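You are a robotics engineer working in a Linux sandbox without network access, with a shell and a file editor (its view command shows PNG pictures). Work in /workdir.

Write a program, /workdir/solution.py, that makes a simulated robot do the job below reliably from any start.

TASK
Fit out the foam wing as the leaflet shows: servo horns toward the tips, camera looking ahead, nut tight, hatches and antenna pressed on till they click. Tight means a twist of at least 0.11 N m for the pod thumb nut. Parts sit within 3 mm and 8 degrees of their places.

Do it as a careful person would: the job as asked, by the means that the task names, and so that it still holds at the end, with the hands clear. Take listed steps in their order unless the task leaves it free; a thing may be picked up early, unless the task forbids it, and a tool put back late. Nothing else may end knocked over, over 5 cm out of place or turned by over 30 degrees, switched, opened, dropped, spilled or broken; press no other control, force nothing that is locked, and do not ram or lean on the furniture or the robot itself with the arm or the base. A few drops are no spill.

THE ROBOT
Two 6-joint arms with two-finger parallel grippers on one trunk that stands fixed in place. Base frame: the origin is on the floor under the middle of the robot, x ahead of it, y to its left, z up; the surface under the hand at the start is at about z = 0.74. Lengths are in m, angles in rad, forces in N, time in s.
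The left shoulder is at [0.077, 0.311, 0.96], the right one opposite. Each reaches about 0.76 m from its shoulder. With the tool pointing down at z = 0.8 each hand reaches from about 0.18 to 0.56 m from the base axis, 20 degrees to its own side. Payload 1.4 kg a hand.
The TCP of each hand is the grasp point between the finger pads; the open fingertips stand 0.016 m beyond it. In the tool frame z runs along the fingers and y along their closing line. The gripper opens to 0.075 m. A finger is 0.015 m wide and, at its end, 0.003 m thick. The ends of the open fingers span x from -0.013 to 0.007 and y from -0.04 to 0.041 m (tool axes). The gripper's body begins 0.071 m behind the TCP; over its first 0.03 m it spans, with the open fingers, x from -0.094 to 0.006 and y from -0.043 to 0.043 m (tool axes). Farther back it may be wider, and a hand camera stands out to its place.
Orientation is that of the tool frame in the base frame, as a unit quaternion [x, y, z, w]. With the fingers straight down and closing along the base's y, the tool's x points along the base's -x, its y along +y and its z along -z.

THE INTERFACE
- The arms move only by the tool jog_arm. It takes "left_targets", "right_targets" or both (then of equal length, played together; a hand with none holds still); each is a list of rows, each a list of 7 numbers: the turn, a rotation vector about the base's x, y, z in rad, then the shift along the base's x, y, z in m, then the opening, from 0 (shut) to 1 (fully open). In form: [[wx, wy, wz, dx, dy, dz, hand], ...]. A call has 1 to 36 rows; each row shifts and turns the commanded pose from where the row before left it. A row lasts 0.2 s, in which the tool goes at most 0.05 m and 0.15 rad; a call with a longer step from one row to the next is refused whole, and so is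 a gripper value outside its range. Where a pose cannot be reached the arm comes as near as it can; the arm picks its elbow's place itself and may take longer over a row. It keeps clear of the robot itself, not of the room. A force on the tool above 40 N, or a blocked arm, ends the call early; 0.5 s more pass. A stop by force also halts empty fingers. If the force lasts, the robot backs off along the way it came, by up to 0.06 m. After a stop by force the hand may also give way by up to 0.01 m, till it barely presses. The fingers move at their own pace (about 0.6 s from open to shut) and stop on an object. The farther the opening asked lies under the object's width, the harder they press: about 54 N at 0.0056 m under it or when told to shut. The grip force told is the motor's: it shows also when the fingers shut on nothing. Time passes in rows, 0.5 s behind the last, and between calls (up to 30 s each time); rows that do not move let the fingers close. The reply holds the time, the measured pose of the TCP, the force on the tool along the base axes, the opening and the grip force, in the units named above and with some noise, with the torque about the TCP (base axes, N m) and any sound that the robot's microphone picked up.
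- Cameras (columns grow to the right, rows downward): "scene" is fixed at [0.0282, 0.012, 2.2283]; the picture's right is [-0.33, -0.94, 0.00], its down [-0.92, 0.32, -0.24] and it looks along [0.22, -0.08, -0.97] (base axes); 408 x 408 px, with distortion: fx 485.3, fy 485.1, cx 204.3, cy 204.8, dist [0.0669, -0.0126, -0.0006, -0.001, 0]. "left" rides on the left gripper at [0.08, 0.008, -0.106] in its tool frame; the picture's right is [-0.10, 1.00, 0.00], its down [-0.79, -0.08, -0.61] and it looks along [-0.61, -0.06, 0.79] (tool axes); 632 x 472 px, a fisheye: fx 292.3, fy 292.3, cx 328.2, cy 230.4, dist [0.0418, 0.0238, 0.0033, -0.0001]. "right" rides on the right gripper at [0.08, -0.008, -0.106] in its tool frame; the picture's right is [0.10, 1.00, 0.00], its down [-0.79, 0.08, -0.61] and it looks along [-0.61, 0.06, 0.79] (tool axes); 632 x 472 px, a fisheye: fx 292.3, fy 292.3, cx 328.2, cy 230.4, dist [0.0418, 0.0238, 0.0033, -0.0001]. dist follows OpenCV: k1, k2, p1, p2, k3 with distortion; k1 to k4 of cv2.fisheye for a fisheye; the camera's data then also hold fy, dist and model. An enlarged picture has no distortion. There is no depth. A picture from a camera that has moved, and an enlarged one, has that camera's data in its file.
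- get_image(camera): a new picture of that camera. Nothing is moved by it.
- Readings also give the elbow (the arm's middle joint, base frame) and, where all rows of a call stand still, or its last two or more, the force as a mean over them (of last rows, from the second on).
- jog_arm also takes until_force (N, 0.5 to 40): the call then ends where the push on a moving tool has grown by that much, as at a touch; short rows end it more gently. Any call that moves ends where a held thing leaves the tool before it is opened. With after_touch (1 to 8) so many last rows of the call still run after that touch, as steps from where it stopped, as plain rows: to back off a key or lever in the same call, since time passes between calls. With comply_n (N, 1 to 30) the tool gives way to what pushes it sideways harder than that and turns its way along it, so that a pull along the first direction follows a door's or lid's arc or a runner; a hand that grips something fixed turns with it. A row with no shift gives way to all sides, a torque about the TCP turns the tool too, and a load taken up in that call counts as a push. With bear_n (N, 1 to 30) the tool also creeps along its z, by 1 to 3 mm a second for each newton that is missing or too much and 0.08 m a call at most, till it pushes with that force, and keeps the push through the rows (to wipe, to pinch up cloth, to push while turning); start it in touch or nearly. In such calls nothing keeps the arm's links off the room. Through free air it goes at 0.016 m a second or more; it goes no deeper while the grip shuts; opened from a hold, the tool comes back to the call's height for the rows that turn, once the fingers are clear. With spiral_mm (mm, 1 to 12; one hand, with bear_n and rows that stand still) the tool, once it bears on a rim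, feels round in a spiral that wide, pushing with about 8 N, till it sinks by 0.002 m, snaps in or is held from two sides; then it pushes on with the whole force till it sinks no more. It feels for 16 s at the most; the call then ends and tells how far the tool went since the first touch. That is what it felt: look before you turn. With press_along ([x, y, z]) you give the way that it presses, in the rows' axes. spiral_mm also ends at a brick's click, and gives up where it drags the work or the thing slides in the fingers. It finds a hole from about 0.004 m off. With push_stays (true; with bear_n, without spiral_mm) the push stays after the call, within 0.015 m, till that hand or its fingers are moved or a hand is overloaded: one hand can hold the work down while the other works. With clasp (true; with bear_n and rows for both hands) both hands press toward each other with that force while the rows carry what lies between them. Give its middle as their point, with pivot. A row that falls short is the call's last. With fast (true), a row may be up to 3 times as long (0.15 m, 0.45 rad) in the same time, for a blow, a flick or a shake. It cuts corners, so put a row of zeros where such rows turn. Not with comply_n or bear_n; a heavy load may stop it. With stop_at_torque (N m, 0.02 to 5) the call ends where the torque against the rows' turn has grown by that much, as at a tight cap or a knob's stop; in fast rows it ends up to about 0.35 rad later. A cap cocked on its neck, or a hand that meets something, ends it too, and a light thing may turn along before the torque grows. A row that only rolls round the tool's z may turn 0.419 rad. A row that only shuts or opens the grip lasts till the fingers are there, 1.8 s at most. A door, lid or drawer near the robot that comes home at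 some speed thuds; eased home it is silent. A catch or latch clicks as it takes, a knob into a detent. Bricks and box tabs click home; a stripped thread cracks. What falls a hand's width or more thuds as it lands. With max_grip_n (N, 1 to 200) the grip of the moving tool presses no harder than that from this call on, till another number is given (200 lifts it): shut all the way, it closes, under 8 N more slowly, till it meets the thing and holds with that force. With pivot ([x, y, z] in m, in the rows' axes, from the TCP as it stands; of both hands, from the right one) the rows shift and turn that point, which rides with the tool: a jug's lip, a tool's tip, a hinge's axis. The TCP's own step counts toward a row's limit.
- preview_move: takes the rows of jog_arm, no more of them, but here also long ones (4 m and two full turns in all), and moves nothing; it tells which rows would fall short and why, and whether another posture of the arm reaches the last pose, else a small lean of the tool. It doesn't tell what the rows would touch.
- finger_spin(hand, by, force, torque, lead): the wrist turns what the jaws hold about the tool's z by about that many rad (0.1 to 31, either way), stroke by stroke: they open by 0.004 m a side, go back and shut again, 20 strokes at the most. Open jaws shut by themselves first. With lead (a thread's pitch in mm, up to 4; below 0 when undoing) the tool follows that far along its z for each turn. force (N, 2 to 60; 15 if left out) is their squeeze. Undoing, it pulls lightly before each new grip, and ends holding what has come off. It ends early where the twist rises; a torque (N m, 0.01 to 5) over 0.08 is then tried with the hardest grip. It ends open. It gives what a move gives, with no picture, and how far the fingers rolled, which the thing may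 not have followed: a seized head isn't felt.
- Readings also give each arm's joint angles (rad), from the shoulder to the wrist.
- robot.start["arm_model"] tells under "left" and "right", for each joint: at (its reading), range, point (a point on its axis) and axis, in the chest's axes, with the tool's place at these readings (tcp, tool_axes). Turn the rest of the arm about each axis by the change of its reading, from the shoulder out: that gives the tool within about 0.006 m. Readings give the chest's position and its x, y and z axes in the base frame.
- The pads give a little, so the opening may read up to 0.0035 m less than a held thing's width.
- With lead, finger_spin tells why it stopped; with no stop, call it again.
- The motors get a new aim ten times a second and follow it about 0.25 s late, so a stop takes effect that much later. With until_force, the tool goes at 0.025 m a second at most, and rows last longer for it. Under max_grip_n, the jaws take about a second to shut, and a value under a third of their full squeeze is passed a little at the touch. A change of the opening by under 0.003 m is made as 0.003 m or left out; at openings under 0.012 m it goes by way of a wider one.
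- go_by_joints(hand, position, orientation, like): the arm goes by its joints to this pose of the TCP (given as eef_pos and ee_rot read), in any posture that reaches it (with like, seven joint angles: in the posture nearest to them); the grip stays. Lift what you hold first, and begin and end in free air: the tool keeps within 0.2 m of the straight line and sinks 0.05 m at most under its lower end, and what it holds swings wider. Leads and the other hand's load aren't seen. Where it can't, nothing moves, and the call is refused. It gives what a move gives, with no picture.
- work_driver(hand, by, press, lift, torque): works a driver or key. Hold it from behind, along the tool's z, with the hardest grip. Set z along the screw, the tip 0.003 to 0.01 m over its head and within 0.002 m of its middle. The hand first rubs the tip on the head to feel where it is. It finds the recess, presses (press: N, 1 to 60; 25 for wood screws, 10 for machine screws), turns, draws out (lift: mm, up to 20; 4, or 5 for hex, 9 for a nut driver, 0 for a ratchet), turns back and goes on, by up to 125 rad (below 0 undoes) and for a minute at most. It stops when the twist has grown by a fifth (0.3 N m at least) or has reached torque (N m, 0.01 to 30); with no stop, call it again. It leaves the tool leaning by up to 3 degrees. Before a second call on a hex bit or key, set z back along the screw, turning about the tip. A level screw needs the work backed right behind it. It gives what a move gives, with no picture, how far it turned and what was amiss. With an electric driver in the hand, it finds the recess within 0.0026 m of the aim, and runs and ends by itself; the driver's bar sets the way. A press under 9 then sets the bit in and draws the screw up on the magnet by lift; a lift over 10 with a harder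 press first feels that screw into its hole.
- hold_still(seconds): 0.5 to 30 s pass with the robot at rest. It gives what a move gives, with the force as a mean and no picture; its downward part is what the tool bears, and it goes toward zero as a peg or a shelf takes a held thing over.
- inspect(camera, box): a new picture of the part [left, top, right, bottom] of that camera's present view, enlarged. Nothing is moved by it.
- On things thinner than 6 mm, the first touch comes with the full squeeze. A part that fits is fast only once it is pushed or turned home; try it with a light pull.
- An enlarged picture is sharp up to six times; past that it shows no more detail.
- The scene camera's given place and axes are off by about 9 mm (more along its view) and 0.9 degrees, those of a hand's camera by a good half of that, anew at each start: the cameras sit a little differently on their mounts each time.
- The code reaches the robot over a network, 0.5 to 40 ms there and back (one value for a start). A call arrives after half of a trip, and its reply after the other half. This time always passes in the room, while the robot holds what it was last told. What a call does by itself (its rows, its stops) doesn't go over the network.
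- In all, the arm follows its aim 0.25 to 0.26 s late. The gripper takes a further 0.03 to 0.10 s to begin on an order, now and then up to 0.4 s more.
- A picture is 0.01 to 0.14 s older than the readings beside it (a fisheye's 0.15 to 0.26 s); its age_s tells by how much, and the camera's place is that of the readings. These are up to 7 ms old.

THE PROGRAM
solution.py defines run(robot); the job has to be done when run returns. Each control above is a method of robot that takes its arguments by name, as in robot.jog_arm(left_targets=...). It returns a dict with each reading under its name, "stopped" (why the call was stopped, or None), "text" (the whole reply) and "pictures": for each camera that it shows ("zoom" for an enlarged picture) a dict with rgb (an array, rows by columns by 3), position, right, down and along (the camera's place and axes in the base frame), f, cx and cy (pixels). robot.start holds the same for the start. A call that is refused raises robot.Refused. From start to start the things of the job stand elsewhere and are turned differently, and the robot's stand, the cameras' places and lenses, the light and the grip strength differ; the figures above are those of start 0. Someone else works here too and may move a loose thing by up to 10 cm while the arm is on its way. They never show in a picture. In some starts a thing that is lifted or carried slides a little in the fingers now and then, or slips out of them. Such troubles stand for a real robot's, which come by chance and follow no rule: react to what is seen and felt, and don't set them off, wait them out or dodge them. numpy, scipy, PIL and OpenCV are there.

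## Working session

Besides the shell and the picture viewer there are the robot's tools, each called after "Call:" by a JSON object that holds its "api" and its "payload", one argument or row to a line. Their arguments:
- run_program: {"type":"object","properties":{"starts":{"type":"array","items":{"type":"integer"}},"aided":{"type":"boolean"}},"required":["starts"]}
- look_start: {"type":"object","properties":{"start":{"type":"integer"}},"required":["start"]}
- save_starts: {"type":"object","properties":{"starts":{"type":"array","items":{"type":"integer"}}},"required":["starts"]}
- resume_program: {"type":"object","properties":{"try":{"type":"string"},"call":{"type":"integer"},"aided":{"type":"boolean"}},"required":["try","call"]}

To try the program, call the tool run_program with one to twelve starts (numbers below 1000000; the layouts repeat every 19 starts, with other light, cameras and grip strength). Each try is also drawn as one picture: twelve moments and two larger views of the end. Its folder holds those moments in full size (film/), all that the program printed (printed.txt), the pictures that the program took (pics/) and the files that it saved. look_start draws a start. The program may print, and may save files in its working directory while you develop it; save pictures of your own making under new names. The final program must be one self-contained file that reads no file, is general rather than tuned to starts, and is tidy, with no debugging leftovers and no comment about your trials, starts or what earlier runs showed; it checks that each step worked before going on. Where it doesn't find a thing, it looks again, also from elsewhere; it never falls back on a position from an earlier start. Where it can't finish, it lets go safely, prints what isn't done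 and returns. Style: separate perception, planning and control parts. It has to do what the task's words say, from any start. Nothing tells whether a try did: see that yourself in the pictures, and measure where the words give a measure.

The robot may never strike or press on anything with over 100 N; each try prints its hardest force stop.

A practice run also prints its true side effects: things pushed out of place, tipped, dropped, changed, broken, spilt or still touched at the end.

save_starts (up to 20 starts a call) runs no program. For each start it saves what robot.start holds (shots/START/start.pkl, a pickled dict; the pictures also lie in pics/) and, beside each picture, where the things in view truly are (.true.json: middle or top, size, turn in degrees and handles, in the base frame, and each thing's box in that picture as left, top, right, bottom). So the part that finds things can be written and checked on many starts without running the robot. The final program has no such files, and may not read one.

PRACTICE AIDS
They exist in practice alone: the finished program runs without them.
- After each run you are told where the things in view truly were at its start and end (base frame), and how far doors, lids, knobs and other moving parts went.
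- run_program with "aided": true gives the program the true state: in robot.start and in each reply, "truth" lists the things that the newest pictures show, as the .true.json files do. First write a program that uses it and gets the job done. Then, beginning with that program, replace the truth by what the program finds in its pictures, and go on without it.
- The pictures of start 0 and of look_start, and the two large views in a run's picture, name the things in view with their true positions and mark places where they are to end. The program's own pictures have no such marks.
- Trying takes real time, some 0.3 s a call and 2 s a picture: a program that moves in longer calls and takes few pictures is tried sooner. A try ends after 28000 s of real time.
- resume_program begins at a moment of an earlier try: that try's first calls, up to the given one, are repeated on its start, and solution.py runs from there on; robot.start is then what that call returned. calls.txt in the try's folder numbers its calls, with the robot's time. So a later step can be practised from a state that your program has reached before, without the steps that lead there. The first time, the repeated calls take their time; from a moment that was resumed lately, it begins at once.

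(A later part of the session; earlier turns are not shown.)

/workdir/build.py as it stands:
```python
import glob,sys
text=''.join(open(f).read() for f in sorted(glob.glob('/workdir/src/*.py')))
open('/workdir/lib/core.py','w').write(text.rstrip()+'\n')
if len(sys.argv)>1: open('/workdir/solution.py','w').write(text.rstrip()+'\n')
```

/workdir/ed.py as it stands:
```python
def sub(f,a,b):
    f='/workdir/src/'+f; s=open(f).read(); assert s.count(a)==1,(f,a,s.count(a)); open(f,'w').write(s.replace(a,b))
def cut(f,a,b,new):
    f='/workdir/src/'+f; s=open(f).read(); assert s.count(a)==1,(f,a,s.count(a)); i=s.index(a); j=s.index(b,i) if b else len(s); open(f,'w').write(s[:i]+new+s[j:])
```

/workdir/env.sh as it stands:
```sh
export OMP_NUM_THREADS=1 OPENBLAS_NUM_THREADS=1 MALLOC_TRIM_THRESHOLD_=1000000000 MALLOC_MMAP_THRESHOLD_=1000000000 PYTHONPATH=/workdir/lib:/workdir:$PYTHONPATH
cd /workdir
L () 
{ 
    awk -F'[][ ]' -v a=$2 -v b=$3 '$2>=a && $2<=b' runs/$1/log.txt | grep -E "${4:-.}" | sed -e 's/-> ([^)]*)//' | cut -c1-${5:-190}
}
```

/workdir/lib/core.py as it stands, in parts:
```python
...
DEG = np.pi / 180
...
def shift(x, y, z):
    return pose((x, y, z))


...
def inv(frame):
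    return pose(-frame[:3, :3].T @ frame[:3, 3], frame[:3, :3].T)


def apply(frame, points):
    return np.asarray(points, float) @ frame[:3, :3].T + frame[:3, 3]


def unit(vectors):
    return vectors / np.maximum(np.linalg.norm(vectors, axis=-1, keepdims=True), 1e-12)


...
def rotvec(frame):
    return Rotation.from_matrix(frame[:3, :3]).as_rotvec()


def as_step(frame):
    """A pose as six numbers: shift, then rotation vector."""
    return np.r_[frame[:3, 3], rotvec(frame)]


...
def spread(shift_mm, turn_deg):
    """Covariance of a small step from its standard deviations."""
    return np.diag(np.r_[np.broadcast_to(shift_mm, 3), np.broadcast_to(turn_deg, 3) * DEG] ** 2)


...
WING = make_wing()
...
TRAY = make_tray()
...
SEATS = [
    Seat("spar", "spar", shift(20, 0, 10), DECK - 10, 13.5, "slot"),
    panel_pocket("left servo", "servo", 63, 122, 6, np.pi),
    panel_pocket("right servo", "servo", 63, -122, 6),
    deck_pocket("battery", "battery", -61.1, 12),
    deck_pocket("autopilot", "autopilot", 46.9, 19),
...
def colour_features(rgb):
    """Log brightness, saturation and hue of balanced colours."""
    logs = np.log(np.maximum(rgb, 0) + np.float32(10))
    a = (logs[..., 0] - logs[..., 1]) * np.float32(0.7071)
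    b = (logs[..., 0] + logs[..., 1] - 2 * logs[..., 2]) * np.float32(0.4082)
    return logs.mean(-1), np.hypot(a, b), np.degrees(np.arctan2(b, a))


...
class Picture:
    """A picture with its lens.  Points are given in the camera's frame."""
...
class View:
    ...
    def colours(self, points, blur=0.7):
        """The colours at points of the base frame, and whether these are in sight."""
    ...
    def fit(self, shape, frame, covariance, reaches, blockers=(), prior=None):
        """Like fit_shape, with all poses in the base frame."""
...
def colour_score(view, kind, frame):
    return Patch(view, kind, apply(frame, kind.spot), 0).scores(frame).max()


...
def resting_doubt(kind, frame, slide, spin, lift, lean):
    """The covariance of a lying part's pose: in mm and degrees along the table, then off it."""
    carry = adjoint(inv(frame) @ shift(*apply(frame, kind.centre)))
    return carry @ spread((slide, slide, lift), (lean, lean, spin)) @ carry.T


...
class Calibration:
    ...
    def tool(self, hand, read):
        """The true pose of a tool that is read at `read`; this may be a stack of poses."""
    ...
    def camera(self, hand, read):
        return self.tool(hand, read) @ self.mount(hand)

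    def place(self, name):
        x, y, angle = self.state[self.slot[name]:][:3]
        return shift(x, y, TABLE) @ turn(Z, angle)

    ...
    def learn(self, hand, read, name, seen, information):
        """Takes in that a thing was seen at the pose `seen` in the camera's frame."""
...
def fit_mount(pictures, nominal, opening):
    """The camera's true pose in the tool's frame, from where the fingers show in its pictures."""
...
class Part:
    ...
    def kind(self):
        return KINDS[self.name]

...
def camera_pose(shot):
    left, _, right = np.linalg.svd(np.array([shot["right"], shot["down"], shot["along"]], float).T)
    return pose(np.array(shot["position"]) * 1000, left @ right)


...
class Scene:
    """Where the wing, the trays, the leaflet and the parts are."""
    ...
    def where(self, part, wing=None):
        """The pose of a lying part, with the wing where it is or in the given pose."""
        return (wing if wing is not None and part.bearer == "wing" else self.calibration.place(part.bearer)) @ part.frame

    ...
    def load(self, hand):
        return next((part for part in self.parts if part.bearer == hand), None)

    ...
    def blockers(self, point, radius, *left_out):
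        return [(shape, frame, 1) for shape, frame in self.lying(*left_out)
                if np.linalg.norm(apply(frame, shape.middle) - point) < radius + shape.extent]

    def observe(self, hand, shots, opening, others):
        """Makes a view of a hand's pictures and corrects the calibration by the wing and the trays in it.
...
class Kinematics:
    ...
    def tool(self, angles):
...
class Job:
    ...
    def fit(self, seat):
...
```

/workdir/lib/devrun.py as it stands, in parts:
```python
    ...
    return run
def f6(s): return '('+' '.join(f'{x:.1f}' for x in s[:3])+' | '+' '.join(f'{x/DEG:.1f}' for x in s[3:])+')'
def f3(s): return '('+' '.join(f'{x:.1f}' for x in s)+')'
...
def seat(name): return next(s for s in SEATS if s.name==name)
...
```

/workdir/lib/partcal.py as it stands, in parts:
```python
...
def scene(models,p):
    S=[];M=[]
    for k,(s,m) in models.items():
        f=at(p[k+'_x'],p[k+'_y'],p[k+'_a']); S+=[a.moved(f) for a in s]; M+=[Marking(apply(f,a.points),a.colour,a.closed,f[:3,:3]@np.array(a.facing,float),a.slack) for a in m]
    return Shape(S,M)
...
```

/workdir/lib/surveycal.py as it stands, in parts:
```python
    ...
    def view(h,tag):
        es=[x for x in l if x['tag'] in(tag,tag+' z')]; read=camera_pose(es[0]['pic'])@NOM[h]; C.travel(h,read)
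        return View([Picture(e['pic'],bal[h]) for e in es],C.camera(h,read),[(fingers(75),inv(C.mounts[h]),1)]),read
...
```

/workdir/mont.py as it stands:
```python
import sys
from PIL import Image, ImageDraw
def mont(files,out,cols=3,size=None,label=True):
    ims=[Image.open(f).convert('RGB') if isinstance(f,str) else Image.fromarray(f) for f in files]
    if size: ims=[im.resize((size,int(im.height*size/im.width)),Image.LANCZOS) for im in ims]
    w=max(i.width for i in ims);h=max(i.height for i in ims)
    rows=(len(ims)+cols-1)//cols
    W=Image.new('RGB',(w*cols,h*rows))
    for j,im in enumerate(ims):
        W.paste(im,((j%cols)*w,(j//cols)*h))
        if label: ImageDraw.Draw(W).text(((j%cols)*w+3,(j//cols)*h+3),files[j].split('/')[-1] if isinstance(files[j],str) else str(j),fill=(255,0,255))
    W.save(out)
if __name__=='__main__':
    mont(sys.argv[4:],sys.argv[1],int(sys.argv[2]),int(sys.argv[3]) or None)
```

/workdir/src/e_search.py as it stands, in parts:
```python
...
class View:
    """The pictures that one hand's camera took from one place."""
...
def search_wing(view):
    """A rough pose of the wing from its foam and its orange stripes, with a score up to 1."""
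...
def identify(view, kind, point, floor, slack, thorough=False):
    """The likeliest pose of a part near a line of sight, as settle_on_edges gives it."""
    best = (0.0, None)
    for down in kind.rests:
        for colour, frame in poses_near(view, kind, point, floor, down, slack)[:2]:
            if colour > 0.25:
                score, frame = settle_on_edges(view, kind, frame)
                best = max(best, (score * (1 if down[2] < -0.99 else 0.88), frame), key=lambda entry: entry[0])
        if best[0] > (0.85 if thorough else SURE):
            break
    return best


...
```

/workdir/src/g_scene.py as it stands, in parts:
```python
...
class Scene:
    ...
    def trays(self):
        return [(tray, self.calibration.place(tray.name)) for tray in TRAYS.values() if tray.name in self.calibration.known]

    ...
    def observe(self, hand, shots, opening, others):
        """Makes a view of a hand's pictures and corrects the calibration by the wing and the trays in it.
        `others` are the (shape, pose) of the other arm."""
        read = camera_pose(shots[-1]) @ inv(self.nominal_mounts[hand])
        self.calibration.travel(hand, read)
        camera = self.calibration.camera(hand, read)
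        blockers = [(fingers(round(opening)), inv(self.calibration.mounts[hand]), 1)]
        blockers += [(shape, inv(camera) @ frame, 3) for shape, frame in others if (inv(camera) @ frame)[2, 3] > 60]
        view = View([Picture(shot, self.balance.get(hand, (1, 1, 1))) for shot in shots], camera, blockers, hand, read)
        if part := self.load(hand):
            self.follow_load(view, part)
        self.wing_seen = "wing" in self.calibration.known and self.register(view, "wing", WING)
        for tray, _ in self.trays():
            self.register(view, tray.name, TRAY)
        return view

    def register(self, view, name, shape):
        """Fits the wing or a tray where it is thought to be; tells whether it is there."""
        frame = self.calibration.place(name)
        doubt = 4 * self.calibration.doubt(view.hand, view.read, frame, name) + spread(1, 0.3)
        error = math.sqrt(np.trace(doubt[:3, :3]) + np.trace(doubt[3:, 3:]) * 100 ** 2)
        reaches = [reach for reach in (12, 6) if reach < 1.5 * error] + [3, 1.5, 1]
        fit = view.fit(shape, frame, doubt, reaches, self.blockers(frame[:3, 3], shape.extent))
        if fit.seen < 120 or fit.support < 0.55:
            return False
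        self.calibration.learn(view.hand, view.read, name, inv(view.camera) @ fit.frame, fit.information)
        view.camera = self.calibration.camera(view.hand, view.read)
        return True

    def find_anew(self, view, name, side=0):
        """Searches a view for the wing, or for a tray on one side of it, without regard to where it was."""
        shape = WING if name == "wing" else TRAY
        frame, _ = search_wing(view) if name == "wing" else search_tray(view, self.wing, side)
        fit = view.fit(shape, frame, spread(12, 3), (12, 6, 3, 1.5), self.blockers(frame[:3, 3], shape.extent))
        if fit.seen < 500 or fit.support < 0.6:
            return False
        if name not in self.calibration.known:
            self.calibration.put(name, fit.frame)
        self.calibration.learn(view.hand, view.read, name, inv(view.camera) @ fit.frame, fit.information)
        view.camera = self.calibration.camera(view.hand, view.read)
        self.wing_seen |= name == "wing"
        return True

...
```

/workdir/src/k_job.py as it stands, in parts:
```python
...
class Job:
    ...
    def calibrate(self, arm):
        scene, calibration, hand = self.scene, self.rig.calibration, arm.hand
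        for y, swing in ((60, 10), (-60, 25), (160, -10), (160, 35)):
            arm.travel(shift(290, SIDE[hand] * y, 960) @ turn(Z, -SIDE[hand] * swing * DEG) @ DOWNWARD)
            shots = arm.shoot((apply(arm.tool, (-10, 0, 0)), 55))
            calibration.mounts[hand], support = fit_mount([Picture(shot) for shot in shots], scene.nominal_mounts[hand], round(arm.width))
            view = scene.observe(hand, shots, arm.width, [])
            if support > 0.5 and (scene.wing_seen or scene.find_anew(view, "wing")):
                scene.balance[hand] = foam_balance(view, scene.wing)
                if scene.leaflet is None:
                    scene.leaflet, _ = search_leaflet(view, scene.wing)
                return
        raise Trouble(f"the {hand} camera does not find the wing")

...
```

View /workdir/v/a.png

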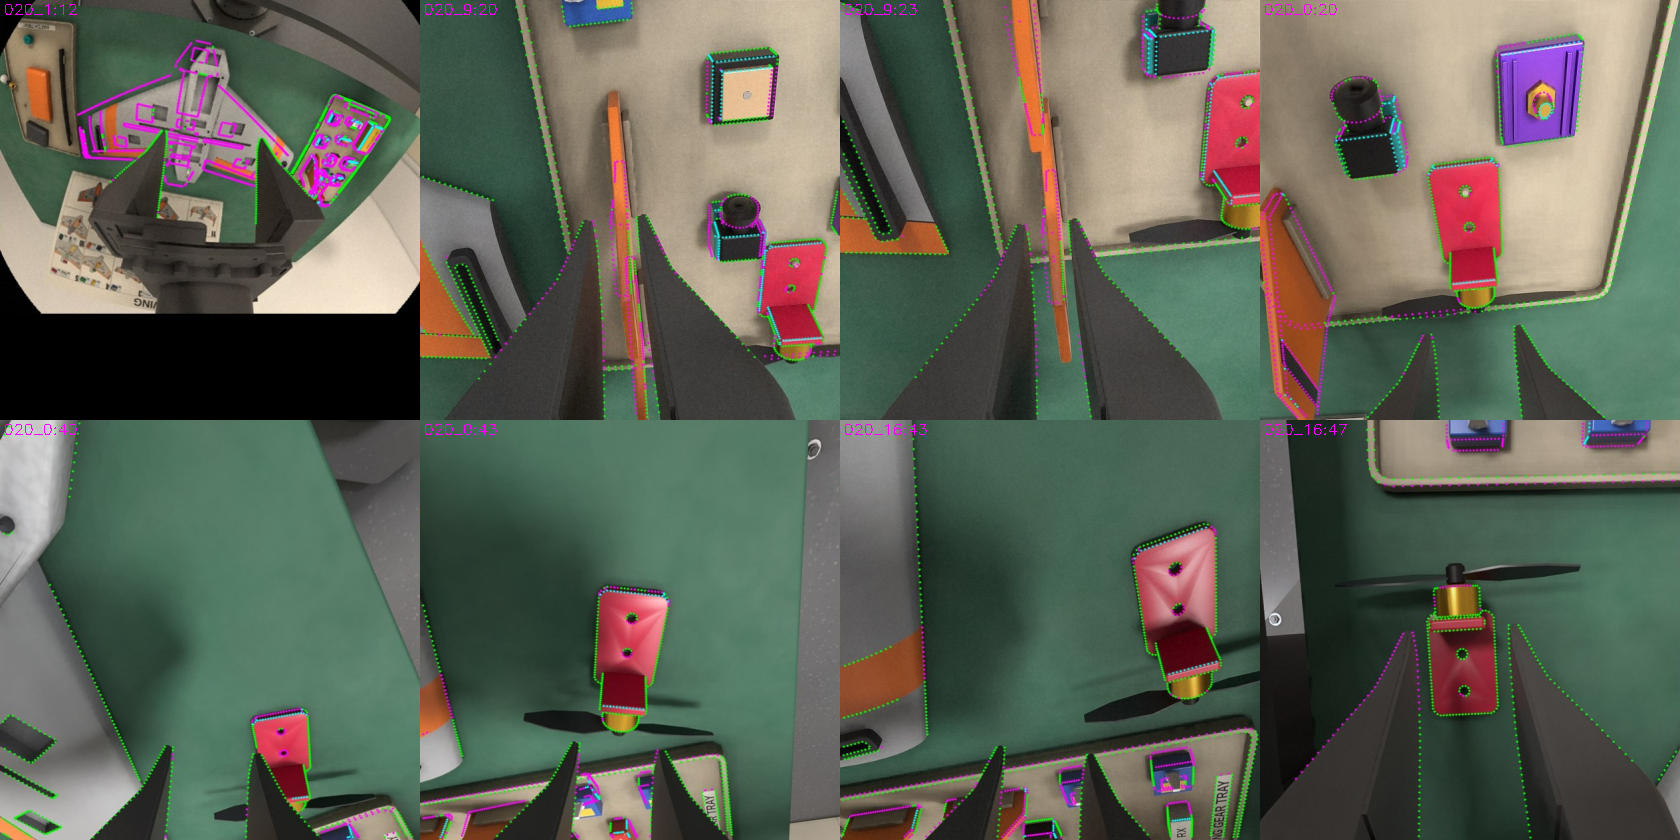

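```bash
cd /workdir; source env.sh; cat > lib/rp.py <<'EOF'
"""offline replay of an observation"""
from cal import *
import core
def load_obs(run,call):
    a,b=run.split('_'); scene,hand,shots,opening,others=pickle.load(open(f'/workdir/runs/{a}_start{b}/obs/{call:04d}.pkl','rb'))
    for s in shots: s['rgb']=np.ascontiguousarray(cv2.imdecode(s['rgb'],1)[...,::-1])
    for p in scene.parts:
        if p.seat: p.seat=next(s for s in SEATS if s.name==p.seat.name)
    return scene,hand,shots,opening,others
def replay(run,call):
    scene,*rest=load_obs(run,call); return scene,scene.observe(*rest)
def part(scene,name): return next(p for p in scene.parts if p.name==name)
def f6(s): return '('+' '.join(f'{x:.1f}' for x in s[:3])+' | '+' '.join(f'{x/DEG:.1f}' for x in s[3:])+')'
EOF
sed -n 1,60p src/d_fit.py; sed -n 154,196p src/e_search.py; python3 - <<'EOF'
from rp import *
import glob
for d in sorted(glob.glob('runs/0[12][09]_start*')):
    run=d[5:8]+'_'+d.split('start')[1]; out=[]
    for f in sorted(glob.glob(d+'/obs/*.pkl'))[:6]:
        sc,h,shots,op,ot=load_obs(run,int(f[-8:-4]))
        if h not in sc.balance:
            m,s=fit_mount([Picture(x) for x in shots],sc.nominal_mounts[h],round(op)); out.append(f"{h[0]}{f[-7:-4]} {s:.2f} {f6(as_step(inv(sc.nominal_mounts[h])@m))[:16]}")
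    print(run,*out)
sc,v=replay('020_16',43); p=part(sc,'pod'); fit=v.fit(p.kind.shape,sc.where(p),resting_doubt(p.kind,sc.where(p),4,8,1.5,1),(4,2,1.2)); print(fit.support,colour_score(v,p.kind,fit.frame))
c,_=v.colours(apply(fit.frame,[(x,y,3.5) for x in (-8,8,22) for y in (0,8)])); print(c.round(),[np.round(f,2) for f in colour_features(c)])
EOF
```

```text
# ======================================================================================
# Perception: pictures, colours and the fit of a shape to the edges in a picture
# ======================================================================================

# Hue in degrees, its tolerance, and the usual saturation, in the measure of colour_features.
HUES = {"blue": (-116, 22, 0.75), "yellow": (82, 14, 1.0), "gold": (79, 16, 0.85), "green": (168, 24, 0.55),
        "red": (33, 14, 1.0), "crimson": (12, 14, 0.95), "purple": (-55, 25, 0.75), "teal": (-148, 20, 0.8),
        "orange": (62, 12, 1.0), "tray": (68, 30, 0.19), "table": (178, 25, 0.25)}
GLARE = 5.3     # above this log brightness, yellow bleaches


def colour_features(rgb):
    """Log brightness, saturation and hue of balanced colours."""
    logs = np.log(np.maximum(rgb, 0) + np.float32(10))
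    a = (logs[..., 0] - logs[..., 1]) * np.float32(0.7071)
    b = (logs[..., 0] + logs[..., 1] - 2 * logs[..., 2]) * np.float32(0.4082)
    return logs.mean(-1), np.hypot(a, b), np.degrees(np.arctan2(b, a))


def colour_lean(features, colour):
    """How much a colour leans toward the named one; a step of 1 is a clear difference."""
    brightness, saturation, hue = features
    if colour in HUES:
        centre, tolerance, usual = HUES[colour]
        match = np.exp(-0.5 * (wrap(hue - centre, 360) / (1.5 * tolerance)) ** 2)
        glare = 8 * np.maximum(brightness - GLARE, -0.15) if colour == "yellow" else 0
        return 4 * np.minimum(saturation / usual, 1.3) * match + glare
    if colour == "black":
        return -4 * brightness - 5 * saturation
    if colour == "hollow":
        return -7 * brightness
    if colour == "tan":
        return 3 * brightness
    if colour == "foam":
        return 2 * brightness - 6 * saturation
    return 4 * brightness - 8 * saturation


def ramp(values, zero, one):
    return np.clip((values - zero) / (one - zero), 0, 1)


def colour_match(features, colour):
    """From 0 to 1, how well a colour fits the named one."""
    brightness, saturation, hue = features
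    if colour in HUES:
        centre, tolerance, usual = HUES[colour]
        match = ramp(np.abs(wrap(hue - centre, 360)), 1.7 * tolerance, 0.9 * tolerance)
        bleached = 0.75 * ramp(brightness, GLARE, GLARE + 0.08) * ramp(np.abs(hue - 88), 16, 10) if colour == "yellow" else 0
        match = match * ramp(saturation / (1 - bleached), 0.3 * usual, 0.55 * usual)
        return match * ramp(saturation, 2.6 * usual, 1.8 * usual) if usual < 0.3 else match
    warm = ramp(np.abs(hue - 65), 45, 25)
    if colour == "black":
        return ramp(brightness, 4.7, 4.35) * ramp(saturation - 0.17 * warm, 0.2, 0.12)
    if colour == "tan":
        return ramp(brightness, 4.6, 5.0) * warm * ramp(saturation, 0.08, 0.15) * ramp(saturation, 0.55, 0.4)
    if colour == "foam":
        return ramp(brightness, 4.3, 4.7) * ramp(saturation, 0.17, 0.1)
    return ramp(brightness, 4.7, 5.0) * ramp(saturation + 0.04 * warm, 0.175, 0.115)

class Patch:
    """A small picture around a line of sight, in which a part's silhouette is tried in many poses."""

    def __init__(self, view, kind, point, slack):
        self.kind, self.eye = kind, view.camera[:3, 3]
        radius = np.linalg.norm(kind.shape.corners - kind.spot, axis=1).max()
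        self.cell = min(kind.shape.extent / 14, 2.5)
        self.half, self.slack = int(1.12 * radius / self.cell) + 3, int(slack / self.cell) + 1
        self.across = unit(np.cross(point - self.eye, view.camera[:3, 1]))
        self.upward = unit(np.cross(point - self.eye, self.across))
        steps = np.arange(-self.half - self.slack, self.half + self.slack + 1) * self.cell
        self.points = point + steps[:, None, None] * self.upward + steps[:, None] * self.across
        colours, shown = view.colours(self.points, 1.0)
        features = colour_features(colours)
        self.colours = np.array([solid.colour for solid in kind.shape.solids] + [""])
        self.matches = {colour: (colour_match(features, colour) * shown).astype(np.float32) for colour in self.colours[:-1]}
        self.rays = unit(self.points[self.slack:-self.slack, self.slack:-self.slack] - self.eye)

    def scores(self, frame):
        """For each shift of the silhouette, how well the colours in it fit and those around it do not."""
        back = inv(frame)
        rays = self.rays.reshape(-1, 3) @ back[:3, :3].T
        painted = self.colours[self.kind.shape.paint(apply(back, self.eye), rays)].reshape(self.rays.shape[:2])
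        inside = (painted != "").astype(np.uint8)
        near = cv2.dilate(inside, None)
        total, weights = 0, 1e-6
        for colour, match in self.matches.items():
            mine = (painted == colour).astype(np.uint8)
            around = cv2.dilate(mine, None, iterations=3) > np.where(inside, cv2.dilate(mine, None), near)
            if mine.sum() > 2 and around.any():
                weight = math.sqrt(mine.sum())
                total = total + weight * cv2.matchTemplate(match, balanced(mine, around), cv2.TM_CCORR)
                weights += weight
        return total / weights + np.zeros((2 * self.slack + 1,) * 2)

    def best_shift(self, frame):
        """The best score, and the pose slid along the table to where it is reached."""
        scores = self.scores(frame)
        row, column = np.unravel_index(scores.argmax(), scores.shape)
        centre = apply(frame, self.kind.spot)
        ray = centre + self.cell * ((row - self.slack) * self.upward + (column - self.slack) * self.across) - self.eye
        return scores[row, column], shift(*(self.eye + ray * (centre[2] - self.eye[2]) / ray[2] - centre)) @ frame

010_11
019_0 l004 0.79 (-2.2 5.3 3.1 |  r012 0.79 (-2.6 1.4 4.9 | 
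019_1 l004 0.71 (3.0 -1.9 10.5 | r012 0.81 (3.2 0.4 -9.4 | 
019_4 l004 0.81 (-3.2 3.1 -4.8 | r016 0.79 (-1.5 1.8 -11.6 
019_7 l004 0.81 (0.3 0.4 -7.7 |  r016 0.81 (1.2 -2.6 6.4 | 
019_9 l004 0.82 (0.3 5.0 1.2 | 0 r012 0.81 (-1.2 0.9 2.5 | 
020_0 l004 0.79 (-2.2 5.4 3.1 |  r012 0.80 (-2.6 1.4 4.9 | 
020_1 l004 0.72 (3.0 -1.9 10.5 | r012 0.81 (3.2 0.4 -9.4 | 
020_13 l004 0.77 (2.9 -2.5 3.1 |  r012 0.80 (0.3 5.3 -1.3 | 
020_16 l004 0.82 (-1.9 1.6 -0.5 | r016 0.81 (-1.3 1.4 -3.1 |
020_9 l004 0.82 (0.3 5.0 1.2 | 0 r012 0.81 (-1.1 0.9 2.5 | 
0.0004915034418992375 0.011694164015352726
[[ 70. 102.  85.]
 [ 69. 101.  84.]
 [ 75. 107.  88.]
 [ 73. 102.  86.]
 [ 74. 112.  91.]
 [ 72. 105.  87.]] [array([4.55, 4.54, 4.6 , 4.57, 4.61, 4.58], dtype=float32), array([0.24, 0.24, 0.23, 0.21, 0.26, 0.24], dtype=float32), array([-179.5 , -179.97,  177.26,  177.85, -179.98, -179.37], dtype=float32)]
```

```bash
cd /workdir; source env.sh; sed -n 44,53p src/e_search.py; sed -n 74,120p src/e_search.py; python3 - <<'EOF'
from rp import *
for run,c in (('020_1',12),('019_1',12),('019_4',16),('020_0',12)):
    sc,*rest=load_obs(run,c); h=rest[0]; C=sc.calibration
    read=camera_pose(rest[1][-1])@inv(sc.nominal_mounts[h]); cam0=C.camera(h,read); v=sc.observe(*rest)
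    print(run,'cam change',f6(as_step(inv(cam0)@v.camera)),sc.wing_seen)
    for cam in (v.camera,cam0):
        v.camera=cam
        fr,s=search_wing(v); print('  ',round(s,2),f6(as_step(inv(sc.wing)@fr)))
        for cov,re in ((spread(12,3),(12,6,3,1.5)),(spread(20,5),(18,12,6,3,1.5))):
            fit=v.fit(WING,fr,cov,re,sc.blockers(fr[:3,3],WING.extent)); print('     ',round(fit.seen),round(fit.support,2),f6(as_step(inv(sc.wing)@fit.frame)))
EOF
```

```text
    def fit(self, shape, frame, covariance, reaches, blockers=(), prior=None):
        """Like fit_shape, with all poses in the base frame."""
        back = inv(self.camera)
        blockers = self.blockers + [(other, back @ place, margin) for other, place, margin in blockers]
        fit = fit_shape(self.pictures, shape, back @ frame, covariance, reaches, blockers,
                        None if prior is None else back @ prior)
        fit.frame = self.camera @ fit.frame
        return fit


def best_placement(evidence, patterns, headings):
    """Slides and turns patterns over maps of evidence; gives the best pose on the table and its score."""
    size, best = len(patterns[0]), (np.eye(4), -1.0)
    for angle in headings:
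        spin = cv2.getRotationMatrix2D((size // 2, size // 2), np.degrees(angle), 1)
        score = sum(cv2.filter2D(layer.astype(np.float32), -1, cv2.warpAffine(pattern, spin, (size, size)),
                                 borderType=cv2.BORDER_CONSTANT) for layer, pattern in zip(evidence, patterns))
        row, column = np.unravel_index(score.argmax(), score.shape)
        if score[row, column] > best[1]:
            best = shift(WORK_AREA[0] + row * CELL, WORK_AREA[2] + column * CELL, TABLE) @ turn(Z, angle), score[row, column]
    return best


def pattern_grid(radius):
    steps = np.arange(-int(radius / CELL), int(radius / CELL) + 1) * CELL
    return np.meshgrid(steps, steps, indexing="ij")


def balanced(inside, outside):
    return (inside / inside.sum() - outside / outside.sum()).astype(np.float32)


def search_wing(view):
    """A rough pose of the wing from its foam and its orange stripes, with a score up to 1."""
    x, y = pattern_grid(270)
    span = np.abs(y)
    body = (span < 220) & (x > leading_edge(span)) & (x < trailing_edge(span)) | (span < 22) & (np.abs(x) < 140)
    orange = body & (span > 52) & ((x > hinge_line(span)) | (np.abs(span - 173) < 13))
    around = cv2.dilate(body.astype(np.uint8), None, iterations=4) > body
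    features, shown = top_view(view, TABLE + 14)
    evidence = [colour_match(features, colour) * shown for colour in ("foam", "orange")]
    patterns = [balanced(body & ~orange, around) / 2, balanced(orange, (body | around) & ~orange) / 2]
    return best_placement(evidence, patterns, np.arange(-180, 180, 7.5) * DEG)


def search_tray(view, wing, side):
    """A rough pose of a tray on one side of the wing from its outline, with a score up to 1."""
    x, y = pattern_grid(200)
    inset = np.minimum(TRAY.high[0] - np.abs(x), TRAY.high[1] - np.abs(y))
    features, shown = top_view(view, TABLE + RIM)
    shown &= side * apply(inv(wing), table_grid(TABLE, CELL))[..., 1] > 0
    evidence = (colour_match(features, "tray") - colour_match(features, "table")) * shown
    pattern = balanced((inset > 0) & (inset < 20), (inset < 0) & (inset > -20)) / 2
    return best_placement([evidence], [pattern], np.arange(-90, 90, 5) * DEG)


def search_leaflet(view, wing):
020_1 cam change (15.0 -11.6 17.0 | 0.6 1.1 0.8) False
   0.5 (-14.8 34.0 0.0 | 0.0 0.0 -1.3)
      3105 0.35 (-10.4 28.8 2.5 | 3.2 2.2 1.9)
      3111 0.8 (4.5 23.1 -21.3 | 0.9 0.1 0.5)
   0.62 (9.6 3.4 0.0 | 0.0 0.0 -1.3)
      3111 0.8 (12.6 1.6 1.6 | -0.2 -0.8 0.4)
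      3111 0.8 (12.6 1.6 1.6 | -0.2 -0.8 0.4)
019_1 cam change (15.3 -11.2 15.7 | 0.7 0.9 0.8) False
   0.51 (-14.7 29.5 0.0 | 0.0 0.0 -1.2)
      3136 0.8 (4.2 22.6 -20.3 | 0.7 0.1 0.4)
      3136 0.8 (4.2 22.6 -20.3 | 0.7 0.1 0.4)
   0.62 (9.8 4.0 0.0 | 0.0 0.0 -1.2)
      3136 0.8 (12.9 2.1 1.6 | -0.3 -0.8 0.5)
      3136 0.8 (12.9 2.1 1.6 | -0.3 -0.8 0.5)
019_4 cam change (15.2 -7.3 19.4 | -2.3 -0.5 -0.7) False
   0.56 (-16.7 29.1 0.0 | 0.0 0.0 -0.6)
      3139 0.8 (3.4 19.9 -15.6 | 0.2 -0.2 0.1)
      3139 0.8 (3.4 19.9 -15.6 | 0.2 -0.2 0.1)
   0.58 (-26.9 9.2 0.0 | 0.0 0.0 -0.6)
      3139 0.8 (-13.3 4.0 -4.7 | 0.5 2.2 -0.1)
      3139 0.8 (-13.3 4.0 -4.7 | 0.5 2.2 -0.1)
020_0 cam change (4.0 3.4 3.3 | 0.4 -2.6 5.4) True
   0.68 (-6.5 1.4 0.0 | 0.0 0.0 -1.4)
      3069 0.78 (0.4 1.1 0.7 | 0.5 -0.2 -0.0)
      3069 0.78 (0.4 1.1 0.7 | 0.5 -0.2 -0.0)
   0.68 (-1.4 6.3 0.0 | 0.0 0.0 6.1)
      3069 0.78 (3.6 8.2 4.0 | -0.6 -0.9 5.9)
      3069 0.78 (3.6 8.2 4.0 | -0.6 -0.9 5.9)
```

```bash
cd /workdir; source env.sh; cat > t9.py <<'EOF'
from rp import *
import glob,sys
rows=[]
def register(self,view,name,shape):
    frame = self.calibration.place(name)
    doubt = 4 * self.calibration.doubt(view.hand, view.read, frame, name) + spread(1, 0.3)
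    error = math.sqrt(np.trace(doubt[:3, :3]) + np.trace(doubt[3:, 3:]) * 100 ** 2)
    reaches = [reach for reach in (12, 6) if reach < 1.5 * error] + [3, 1.5, 1]
    fit = view.fit(shape, frame, doubt, reaches, self.blockers(frame[:3, 3], shape.extent))
    if fit.seen>=120: rows.append((name,error,fit.seen,fit.support,np.linalg.norm(frame[:3,3]-view.camera[:3,3]),cur,np.linalg.norm(as_step(inv(frame)@fit.frame)[:3])))
    return orig(self,view,name,shape)
orig=Scene.register; Scene.register=register
for d in sorted(glob.glob('runs/0[12][09]_start*')):
    run=d[5:8]+'_'+d.split('start')[1]; fs=sorted(glob.glob(d+'/obs/*.pkl'))
    for f in (fs[:8]+fs[8::5]):
        cur=run+':'+f[-7:-4]
        try: replay(run,int(f[-8:-4]))
        except Exception as e: print(e); break
for nm in ('wing','tray'):
    R=[r for r in rows if nm in r[0]]
    for lo,hi in ((0,6),(6,10),(10,20),(20,200)):
        s=np.array([r[3] for r in R if lo<=r[1]<hi]); print(nm,lo,hi,len(s),np.histogram(s,[0,.3,.45,.55,.6,.65,.7,.75,.8,1])[0])
    print([(r[5],round(r[1]),round(r[2]),round(r[3],2),round(r[4]),round(r[6])) for r in R if r[3]<0.66][:24])
EOF
time python3 t9.py
```

```text
wing 0 6 71 [ 0  0  0  0  0  6 19 36 10]
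wing 6 10 34 [ 3  3  0  0  0  3  6 15  4]
wing 10 20 17 [2 1 0 0 1 0 4 8 1]
wing 20 200 15 [3 0 0 0 0 0 5 4 3]
[('019_0:016', 15, 1826, np.float64(0.15), 423, 28), ('019_0:185', 7, 3132, np.float64(0.4), 319, 10), ('019_0:221', 8, 1321, np.float64(0.11), 446, 14), ('019_1:012', 61, 3155, np.float64(0.18), 370, 8), ('019_1:020', 13, 1176, np.float64(0.62), 456, 20), ('019_1:173', 10, 1997, np.float64(0.19), 140, 13), ('019_4:016', 64, 3000, np.float64(0.17), 400, 16), ('019_4:274', 7, 1163, np.float64(0.12), 260, 8), ('019_4:303', 11, 2202, np.float64(0.4), 232, 12), ('019_4:326', 9, 2075, np.float64(0.41), 231, 15), ('019_7:027', 7, 372, np.float64(0.32), 242, 2), ('020_0:016', 15, 1883, np.float64(0.15), 425, 26), ('020_1:012', 61, 3146, np.float64(0.18), 370, 12)]
tray 0 6 49 [ 3  5  8  9 12  2  5  0  5]
tray 6 10 43 [3 4 9 8 3 7 2 1 6]
tray 10 20 18 [1 1 4 4 4 3 1 0 0]
tray 20 200 3 [0 0 0 2 1 0 0 0 0]
[('019_0:012', 2, 1377, np.float64(0.58), 485, 1), ('019_0:020', 14, 239, np.float64(0.61), 802, 17), ('019_0:028', 2, 464, np.float64(0.43), 414, 3), ('019_0:028', 5, 982, np.float64(0.62), 422, 9), ('019_0:031', 2, 409, np.float64(0.39), 402, 2), ('019_0:031', 5, 986, np.float64(0.6), 424, 8), ('019_0:038', 3, 409, np.float64(0.59), 404, 7), ('019_0:038', 11, 911, np.float64(0.66), 412, 14), ('019_0:042', 13, 393, np.float64(0.58), 412, 7), ('019_0:042', 10, 1033, np.float64(0.64), 433, 2), ('019_0:071', 4, 437, np.float64(0.55), 407, 1), ('019_0:071', 7, 930, np.float64(0.61), 439, 5), ('019_0:095', 8, 580, np.float64(0.48), 426, 1), ('019_0:095', 10, 970, np.float64(0.62), 445, 6), ('019_0:122', 4, 489, np.float64(0.52), 417, 2), ('019_0:122', 7, 975, np.float64(0.6), 448, 4), ('019_0:148', 9, 494, np.float64(0.59), 568, 6), ('019_0:165', 4, 803, np.float64(0.15), 348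, 1), ('019_0:165', 4, 736, np.float64(0.48), 652, 1), ('019_0:185', 9, 480, np.float64(0.28), 566, 10), ('019_0:203', 4, 1123, np.float64(0.19), 293, 3), ('019_0:203', 8, 787, np.float64(0.52), 786, 7), ('019_0:240', 4, 306, np.float64(0.22), 421, 2), ('019_0:257', 10, 1258, np.float64(0.57), 578, 12)]
real	1m48.229s
user	1m47.673s
sys	0m0.403s
```

```bash
cd /workdir; source env.sh; python3 - <<'EOF'
from ed import *
cut('g_scene.py','''        self.wing_seen = "wing" in self.calibration.known and''','    def find_anew(','''        self.wing_seen = "wing" in self.calibration.known and self.register(view, "wing", WING)
        for tray, frame in self.trays():
            if np.linalg.norm((frame - view.camera)[:2, 3]) < 270:      # from farther off, its rim is too fine
                self.register(view, tray.name, TRAY)
        return view

    def register(self, view, name, shape):
        """Fits the wing or a tray about where it is thought to be; tells whether it is there."""
        frame = self.calibration.place(name)
        doubt = 4 * self.calibration.doubt(view.hand, view.read, frame, name) + spread(1, 0.3)
        error = math.sqrt(np.trace(doubt[:3, :3]) + np.trace(doubt[3:, 3:]) * 100 ** 2)
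        blockers = self.blockers(frame[:3, 3], shape.extent)
        fit = view.fit(shape, frame, doubt, [reach for reach in (12, 6) if reach < 1.5 * error] + [3, 1.5, 1], blockers)
        for offset in ((0, 0, 0), (14, 0, 0), (-14, 0, 0), (0, 14, 0), (0, -14, 0), (0, 0, 12), (0, 0, -12)):
            if fit.seen > 200 and fit.support < 0.64:
                wider = doubt + spread((8, 8, 3), (0.5, 0.5, 3))
                other = view.fit(shape, frame @ shift(*offset), wider, (12, 6, 3, 1.5, 1), blockers, frame)
                fit = other if other.seen > 200 and other.support > fit.support + 0.05 else fit
        if fit.seen < 120 or fit.support < 0.6:
            return False
        self.calibration.learn(view.hand, view.read, name, inv(view.camera) @ fit.frame, fit.information)
        view.camera = self.calibration.camera(view.hand, view.read)
        return True

''')
sub('g_scene.py','spread(12, 3), (12, 6, 3, 1.5)','spread(20, 5), (18, 12, 6, 3, 1.5)')
sub('e_search.py','''            if colour > 0.25:
''','''            edge_on = kind.thin and kind.turns == 1 and abs(unit(view.camera[:3, 3] - point) @ frame[:3, 1]) < 0.2
            if colour > 0.25 and not edge_on:
''')
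sub('k_job.py','((60, 10), (-60, 25), (160, -10), (160, 35))','((60, 10), (20, 10), (160, -10), (160, 35))')
EOF
python3 build.py; cat > t9.py <<'EOF'
from rp import *
import glob,sys
orig=View.fit
def fit(self,shape,*a,**k):
    f=orig(self,shape,*a,**k)
    if shape is WING or shape is TRAY: out.append(('w' if shape is WING else 't')+'%.2f/%d'%(f.support,f.seen))
    return f
View.fit=fit
for run,cs in (('019_0',(16,185,221,165,203)),('019_1',(12,20,173,153)),('019_4',(16,274,283,303,326)),('019_7',(27,191))):
    for c in cs:
        out=[]; sc,*rest=load_obs(run,c); h=rest[0]; read=camera_pose(rest[1][-1])@inv(sc.nominal_mounts[h]); r0=inv(sc.wing)@sc.calibration.tool(h,read); sc.observe(*rest); r1=inv(sc.wing)@sc.calibration.tool(h,read)
        print(run,c,sc.wing_seen,f6(np.r_[r1[:3,3]-r0[:3,3],rotvec(r1@inv(r0))]),*out)
EOF
python3 t9.py
```

```text
019_0 16 True (10.9 5.7 4.9 | 1.0 -1.0 -0.2) w0.15/1826 w0.16/1821 w0.10/1767 w0.77/2080
019_0 185 True (7.1 7.5 2.3 | 1.1 1.3 0.0) w0.40/3131 w0.81/3090 t0.64/838
019_0 221 True (15.5 4.2 0.5 | 1.2 -0.8 0.0) w0.11/1320 w0.16/1313 w0.11/1346 w0.77/1364 t0.84/1848
019_0 165 True (1.2 3.8 -1.5 | 0.6 -0.4 0.2) w0.78/2262 t0.15/802 t0.56/946 t0.56/946 t0.48/922 t0.18/707 t0.72/948
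019_0 203 True (-1.2 2.5 -0.4 | 0.3 -0.1 0.0) w0.78/3412 t0.19/1123 t0.85/1167
019_1 12 True (-13.9 -3.5 -0.2 | 0.2 0.8 -1.0) w0.18/3154 w0.18/3152 w0.80/3135
019_1 20 True (9.4 14.9 -1.2 | 0.1 0.2 0.6) w0.62/1176 w0.61/1178 w0.49/1222 w0.62/1176 w0.62/1178 w0.62/1178 w0.62/1178 w0.24/1118 t0.84/806
019_1 173 True (-8.1 8.2 -13.4 | 2.6 1.7 -0.2) w0.19/1996 w0.18/2019 w0.36/1996 w0.14/1982 w0.21/1560 w0.28/1967 w0.75/1907
019_1 153 True (-2.6 1.4 -2.8 | 0.4 0.2 0.3) w0.72/1908
019_4 16 True (10.6 2.1 -0.0 | -0.4 -2.2 1.1) w0.17/3000 w0.17/3002 w0.10/2911 w0.80/3139
019_4 274 True (-7.0 8.1 -9.0 | 3.1 2.1 1.8) w0.12/1163 w0.13/1343 w0.28/1225 w0.13/1314 w0.11/1343 w0.26/1155 w0.73/1078 t0.00/0
019_4 283 False (4.2 1.9 -3.5 | -1.0 0.5 -0.4) w0.10/2095 w0.11/2104 w0.11/2182 w0.29/2104 w0.26/2337 w0.11/1922 w0.14/2190 w0.14/1990
019_4 303 True (10.0 -18.3 5.3 | 0.4 0.7 0.1) w0.40/2201 w0.40/2201 w0.16/2294 w0.42/2201 w0.76/2368
019_4 326 True (11.1 -18.5 5.4 | 0.3 0.6 -0.1) w0.41/2075 w0.41/2080 w0.15/1953 w0.42/2083 w0.75/2142
019_7 27 True (0.9 -5.6 -10.9 | -1.3 -0.3 -0.2) w0.32/372 w0.79/374 t0.62/1316 t0.62/1316 t0.46/1483 t0.62/1316 t0.62/1316 t0.48/1350 t0.62/1316 t0.32/1350
019_7 191 False (-0.3 0.5 -0.8 | 0.1 0.1 -0.0) w0.67/115 t0.50/1049 t0.50/1049 t0.49/1065 t0.36/1110 t0.26/1137 t0.49/1053 t0.49/1053 t0.28/1069
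```

Call:
{"api": "run_program", "payload": {
  "starts": [0,1,13,9,16],
  "aided": true
}}

```text
start 0: the program ran to its end; ended at 199 s after 111 calls; force stops 0; side effects: wing pod is still touched; picture: runs/021_start0/film.png
truly, at the start (base frame, m): foam wing middle [0.391, -0.112, 0.758], turned -89.0 degrees; carbon spar middle [0.407, -0.394, 0.75], turned -2.0 degrees; wing battery middle [0.314, 0.284, 0.756], turned -93.0 degrees; radio receiver middle [0.283, 0.213, 0.751], turned 99.0 degrees; autopilot module middle [0.394, 0.28, 0.752], turned -93.0 degrees; motor driver middle [0.335, 0.223, 0.751], turned -93.0 degrees; wing camera middle [0.449, 0.215, 0.757], turned -93.0 degrees; satellite receiver middle [0.391, 0.218, 0.752], turned -93.0 degrees; video transmitter middle [0.452, 0.277, 0.755], turned -93.0 degrees; servo middle [0.293, 0.171, 0.756], turned -93.0 degrees; servo middle [0.349, 0.168, 0.756], turned -93.0 degrees; wing fin middle [0.424, 0.167, 0.783], turned -93.0 degrees; wing fin middle [0.505, 0.162, 0.783], turned -93.0 degrees; motor pod middle [0.505, 0.244, 0.759], turned -93.0 degrees; nose hatch middle [0.335, -0.452, 0.753], turned -92.0 degrees; tail hatch middle [0.462, -0.457, 0.752], turned -92.0 degrees
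truly, at the end (base frame, m): foam wing middle [0.419, -0.061, 0.758], turned -121.0 degrees; carbon spar middle [0.407, -0.394, 0.75], turned -2.0 degrees; wing battery middle [0.314, 0.284, 0.756], turned -93.0 degrees; radio receiver middle [0.283, 0.213, 0.751], turned 99.0 degrees; autopilot module middle [0.394, 0.28, 0.752], turned -93.0 degrees; motor driver middle [0.335, 0.223, 0.751], turned -93.0 degrees; wing camera middle [0.449, 0.215, 0.757], turned -93.0 degrees; satellite receiver middle [0.391, 0.218, 0.752], turned -93.0 degrees; video transmitter middle [0.452, 0.277, 0.755], turned -93.0 degrees; servo middle [0.293, 0.171, 0.756], turned -93.0 degrees; servo middle [0.348, 0.168, 0.756], turned -93.0 degrees; wing fin middle [0.423, 0.167, 0.783], turned -93.0 degrees; wing fin middle [0.505, 0.162, 0.783], turned -93.0 degrees; motor pod middle [0.529, -0.127, 0.782], turned -123.0 degrees; nose hatch middle [0.335, -0.452, 0.753], turned -92.0 degrees; tail hatch middle [0.462, -0.457, 0.752], turned -92.0 degrees

start 1: the program ran to its end; ended at 90 s after 60 calls; force stops 0; side effects: wing tail hatch is still touched; picture: runs/021_start1/film.png
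truly, at the start (base frame, m): foam wing middle [0.381, -0.07, 0.758], turned -89.0 degrees; carbon spar middle [0.389, -0.355, 0.75], turned -3.0 degrees; wing battery middle [0.304, 0.315, 0.756], turned -88.0 degrees; radio receiver middle [0.287, 0.255, 0.751], turned -88.0 degrees; autopilot module middle [0.384, 0.319, 0.752], turned -88.0 degrees; motor driver middle [0.331, 0.256, 0.751], turned -88.0 degrees; wing camera middle [0.431, 0.266, 0.757], turned -174.0 degrees; satellite receiver middle [0.387, 0.257, 0.752], turned -88.0 degrees; video transmitter middle [0.442, 0.321, 0.755], turned -88.0 degrees; servo middle [0.293, 0.201, 0.756], turned -88.0 degrees; servo middle [0.349, 0.203, 0.756], turned -88.0 degrees; wing fin middle [0.424, 0.208, 0.783], turned -88.0 degrees; wing fin middle [0.506, 0.212, 0.783], turned -88.0 degrees; motor pod middle [0.498, 0.293, 0.759], turned -88.0 degrees; nose hatch middle [0.38, -0.42, 0.753], turned 83.0 degrees; tail hatch middle [0.489, -0.462, 0.752], turned -18.0 degrees
truly, at the end (base frame, m): foam wing middle [0.38, -0.071, 0.758], turned -89.0 degrees; carbon spar middle [0.389, -0.355, 0.75], turned -3.0 degrees; wing battery middle [0.304, 0.315, 0.756], turned -88.0 degrees; radio receiver middle [0.287, 0.255, 0.751], turned -88.0 degrees; autopilot module middle [0.384, 0.319, 0.752], turned -88.0 degrees; motor driver middle [0.331, 0.256, 0.751], turned -88.0 degrees; wing camera middle [0.431, 0.266, 0.757], turned -174.0 degrees; satellite receiver middle [0.387, 0.257, 0.752], turned -88.0 degrees; video transmitter middle [0.442, 0.321, 0.755], turned -88.0 degrees; servo middle [0.293, 0.201, 0.756], turned -88.0 degrees; servo middle [0.349, 0.203, 0.756], turned -88.0 degrees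; wing fin middle [0.424, 0.208, 0.783], turned -88.0 degrees; wing fin middle [0.506, 0.212, 0.783], turned -88.0 degrees; motor pod middle [0.498, 0.293, 0.759], turned -88.0 degrees; nose hatch middle [0.38, -0.42, 0.753], turned 83.0 degrees; tail hatch middle [0.434, -0.069, 0.811], turned -90.0 degrees

start 13: the program ran to its end; ended at 425 s after 240 calls; force stops 2, the hardest at 40 N; side effects: none; picture: runs/021_start13/film.png
truly, at the start (base frame, m): foam wing middle [0.342, -0.071, 0.758], turned -92.0 degrees; carbon spar middle [0.37, -0.376, 0.75], turned -10.0 degrees; wing battery middle [0.259, 0.317, 0.756], turned -91.0 degrees; radio receiver middle [0.239, 0.257, 0.751], turned -91.0 degrees; autopilot module middle [0.339, 0.316, 0.752], turned -91.0 degrees; motor driver middle [0.283, 0.256, 0.751], turned -91.0 degrees; wing camera middle [0.396, 0.253, 0.757], turned -91.0 degrees; satellite receiver middle [0.339, 0.254, 0.752], turned -91.0 degrees; video transmitter middle [0.397, 0.315, 0.755], turned -91.0 degrees; servo middle [0.242, 0.203, 0.756], turned -91.0 degrees; servo middle [0.296, 0.192, 0.756], turned 67.0 degrees; wing fin middle [0.373, 0.203, 0.783], turned -91.0 degrees; wing fin middle [0.455, 0.202, 0.783], turned -91.0 degrees; motor pod middle [0.451, 0.284, 0.759], turned -91.0 degrees; nose hatch middle [0.29, -0.423, 0.753], turned -100.0 degrees; tail hatch middle [0.416, -0.446, 0.752], turned -100.0 degrees
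truly, at the end (base frame, m): foam wing middle [0.326, -0.102, 0.758], turned -97.0 degrees; carbon spar middle [0.37, -0.376, 0.75], turned -10.0 degrees; wing battery middle [0.259, 0.317, 0.756], turned -91.0 degrees; radio receiver middle [0.239, 0.257, 0.751], turned -91.0 degrees; autopilot module middle [0.339, 0.316, 0.752], turned -91.0 degrees; motor driver middle [0.283, 0.256, 0.751], turned -91.0 degrees; satellite receiver middle [0.339, 0.254, 0.752], turned -91.0 degrees; video transmitter middle [0.305, -0.172, 0.764], turned -98.0 degrees; servo middle [0.242, 0.203, 0.756], turned -91.0 degrees; servo middle [0.296, 0.192, 0.756], turned 67.0 degrees; wing fin middle [0.373, 0.203, 0.783], turned -91.0 degrees; wing fin middle [0.455, 0.202, 0.783], turned -91.0 degrees; motor pod middle [0.451, 0.284, 0.759], turned -91.0 degrees; nose hatch middle [0.29, -0.423, 0.753], turned -100.0 degrees; tail hatch middle [0.416, -0.446, 0.752], turned -100.0 degrees; pod thumb nut middle [0.327, -0.512, 0.75], turned 108.0 degrees

start 9: the program ran to its end; ended at 159 s after 119 calls; force stops 0; side effects: none; picture: runs/021_start9/film.png
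truly, at the start (base frame, m): foam wing middle [0.404, -0.122, 0.758], turned -89.0 degrees; carbon spar middle [0.383, -0.405, 0.75], turned 8.0 degrees; wing battery middle [0.306, 0.276, 0.756], turned -92.0 degrees; radio receiver middle [0.285, 0.217, 0.751], turned -92.0 degrees; autopilot module middle [0.386, 0.274, 0.752], turned -92.0 degrees; motor driver middle [0.329, 0.216, 0.751], turned -92.0 degrees; wing camera middle [0.442, 0.211, 0.757], turned -92.0 degrees; satellite receiver middle [0.385, 0.212, 0.752], turned -92.0 degrees; video transmitter middle [0.444, 0.273, 0.755], turned -92.0 degrees; servo middle [0.287, 0.163, 0.756], turned -92.0 degrees; servo middle [0.343, 0.161, 0.756], turned -92.0 degrees; wing fin middle [0.418, 0.161, 0.783], turned -92.0 degrees; wing fin middle [0.5, 0.159, 0.783], turned -92.0 degrees; motor pod middle [0.497, 0.241, 0.759], turned -92.0 degrees; nose hatch middle [0.322, -0.474, 0.753], turned -82.0 degrees; tail hatch middle [0.499, -0.48, 0.752], turned 175.0 degrees
truly, at the end (base frame, m): foam wing middle [0.383, -0.124, 0.758], turned -89.0 degrees; carbon spar middle [0.383, -0.405, 0.75], turned 8.0 degrees; wing battery middle [0.306, 0.277, 0.756], turned -92.0 degrees; radio receiver middle [0.285, 0.217, 0.751], turned -91.0 degrees; autopilot module middle [0.386, 0.274, 0.752], turned -92.0 degrees; motor driver middle [0.329, 0.216, 0.751], turned -92.0 degrees; wing camera middle [0.442, 0.211, 0.757], turned -92.0 degrees; satellite receiver middle [0.385, 0.212, 0.752], turned -92.0 degrees; video transmitter middle [0.444, 0.273, 0.755], turned -92.0 degrees; servo middle [0.287, 0.163, 0.756], turned -91.0 degrees; servo middle [0.343, 0.161, 0.756], turned -92.0 degrees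; wing fin middle [0.472, 0.077, 0.787], turned -89.0 degrees; wing fin middle [0.47, -0.326, 0.782], turned -89.0 degrees; motor pod middle [0.497, 0.241, 0.759], turned -92.0 degrees; nose hatch middle [0.322, -0.474, 0.753], turned -82.0 degrees; tail hatch middle [0.499, -0.48, 0.752], turned 175.0 degrees

start 16: the program ran to its end; ended at 138 s after 94 calls; force stops 0; side effects: none; picture: runs/021_start16/film.png
truly, at the start (base frame, m): foam wing middle [0.348, -0.11, 0.758], turned -89.0 degrees; carbon spar middle [0.384, -0.403, 0.75], turned -6.0 degrees; wing battery middle [0.26, 0.29, 0.756], turned -92.0 degrees; radio receiver middle [0.237, 0.231, 0.751], turned -92.0 degrees; autopilot module middle [0.326, 0.285, 0.752], turned 91.0 degrees; motor driver middle [0.281, 0.229, 0.751], turned -92.0 degrees; wing camera middle [0.395, 0.222, 0.757], turned -92.0 degrees; satellite receiver middle [0.337, 0.225, 0.752], turned -92.0 degrees; video transmitter middle [0.372, 0.275, 0.755], turned 147.0 degrees; servo middle [0.239, 0.177, 0.756], turned -92.0 degrees; servo middle [0.295, 0.175, 0.756], turned -92.0 degrees; wing fin middle [0.37, 0.173, 0.783], turned -92.0 degrees; wing fin middle [0.452, 0.17, 0.783], turned -92.0 degrees; motor pod middle [0.451, 0.252, 0.759], turned -92.0 degrees; nose hatch middle [0.308, -0.455, 0.753], turned -96.0 degrees; tail hatch middle [0.471, -0.47, 0.752], turned -173.0 degrees
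truly, at the end (base frame, m): foam wing middle [0.346, -0.111, 0.758], turned -90.0 degrees; carbon spar middle [0.384, -0.403, 0.75], turned -6.0 degrees; wing battery middle [0.26, 0.29, 0.756], turned -92.0 degrees; radio receiver middle [0.237, 0.231, 0.751], turned -92.0 degrees; motor driver middle [0.281, 0.229, 0.751], turned -92.0 degrees; wing camera middle [0.395, 0.222, 0.757], turned -92.0 degrees; satellite receiver middle [0.337, 0.225, 0.752], turned -92.0 degrees; video transmitter middle [0.372, 0.275, 0.755], turned 147.0 degrees; servo middle [0.239, 0.177, 0.756], turned -92.0 degrees; servo middle [0.295, 0.175, 0.756], turned -92.0 degrees; wing fin middle [0.37, 0.173, 0.783], turned -92.0 degrees; wing fin middle [0.452, 0.17, 0.783], turned -92.0 degrees; motor pod middle [0.474, -0.11, 0.782], turned -90.0 degrees; nose hatch middle [0.308, -0.455, 0.753], turned -96.0 degrees; tail hatch middle [0.471, -0.47, 0.752], turned -173.0 degrees; pod thumb nut middle [0.311, -0.543, 0.75], turned -59.0 degrees
```

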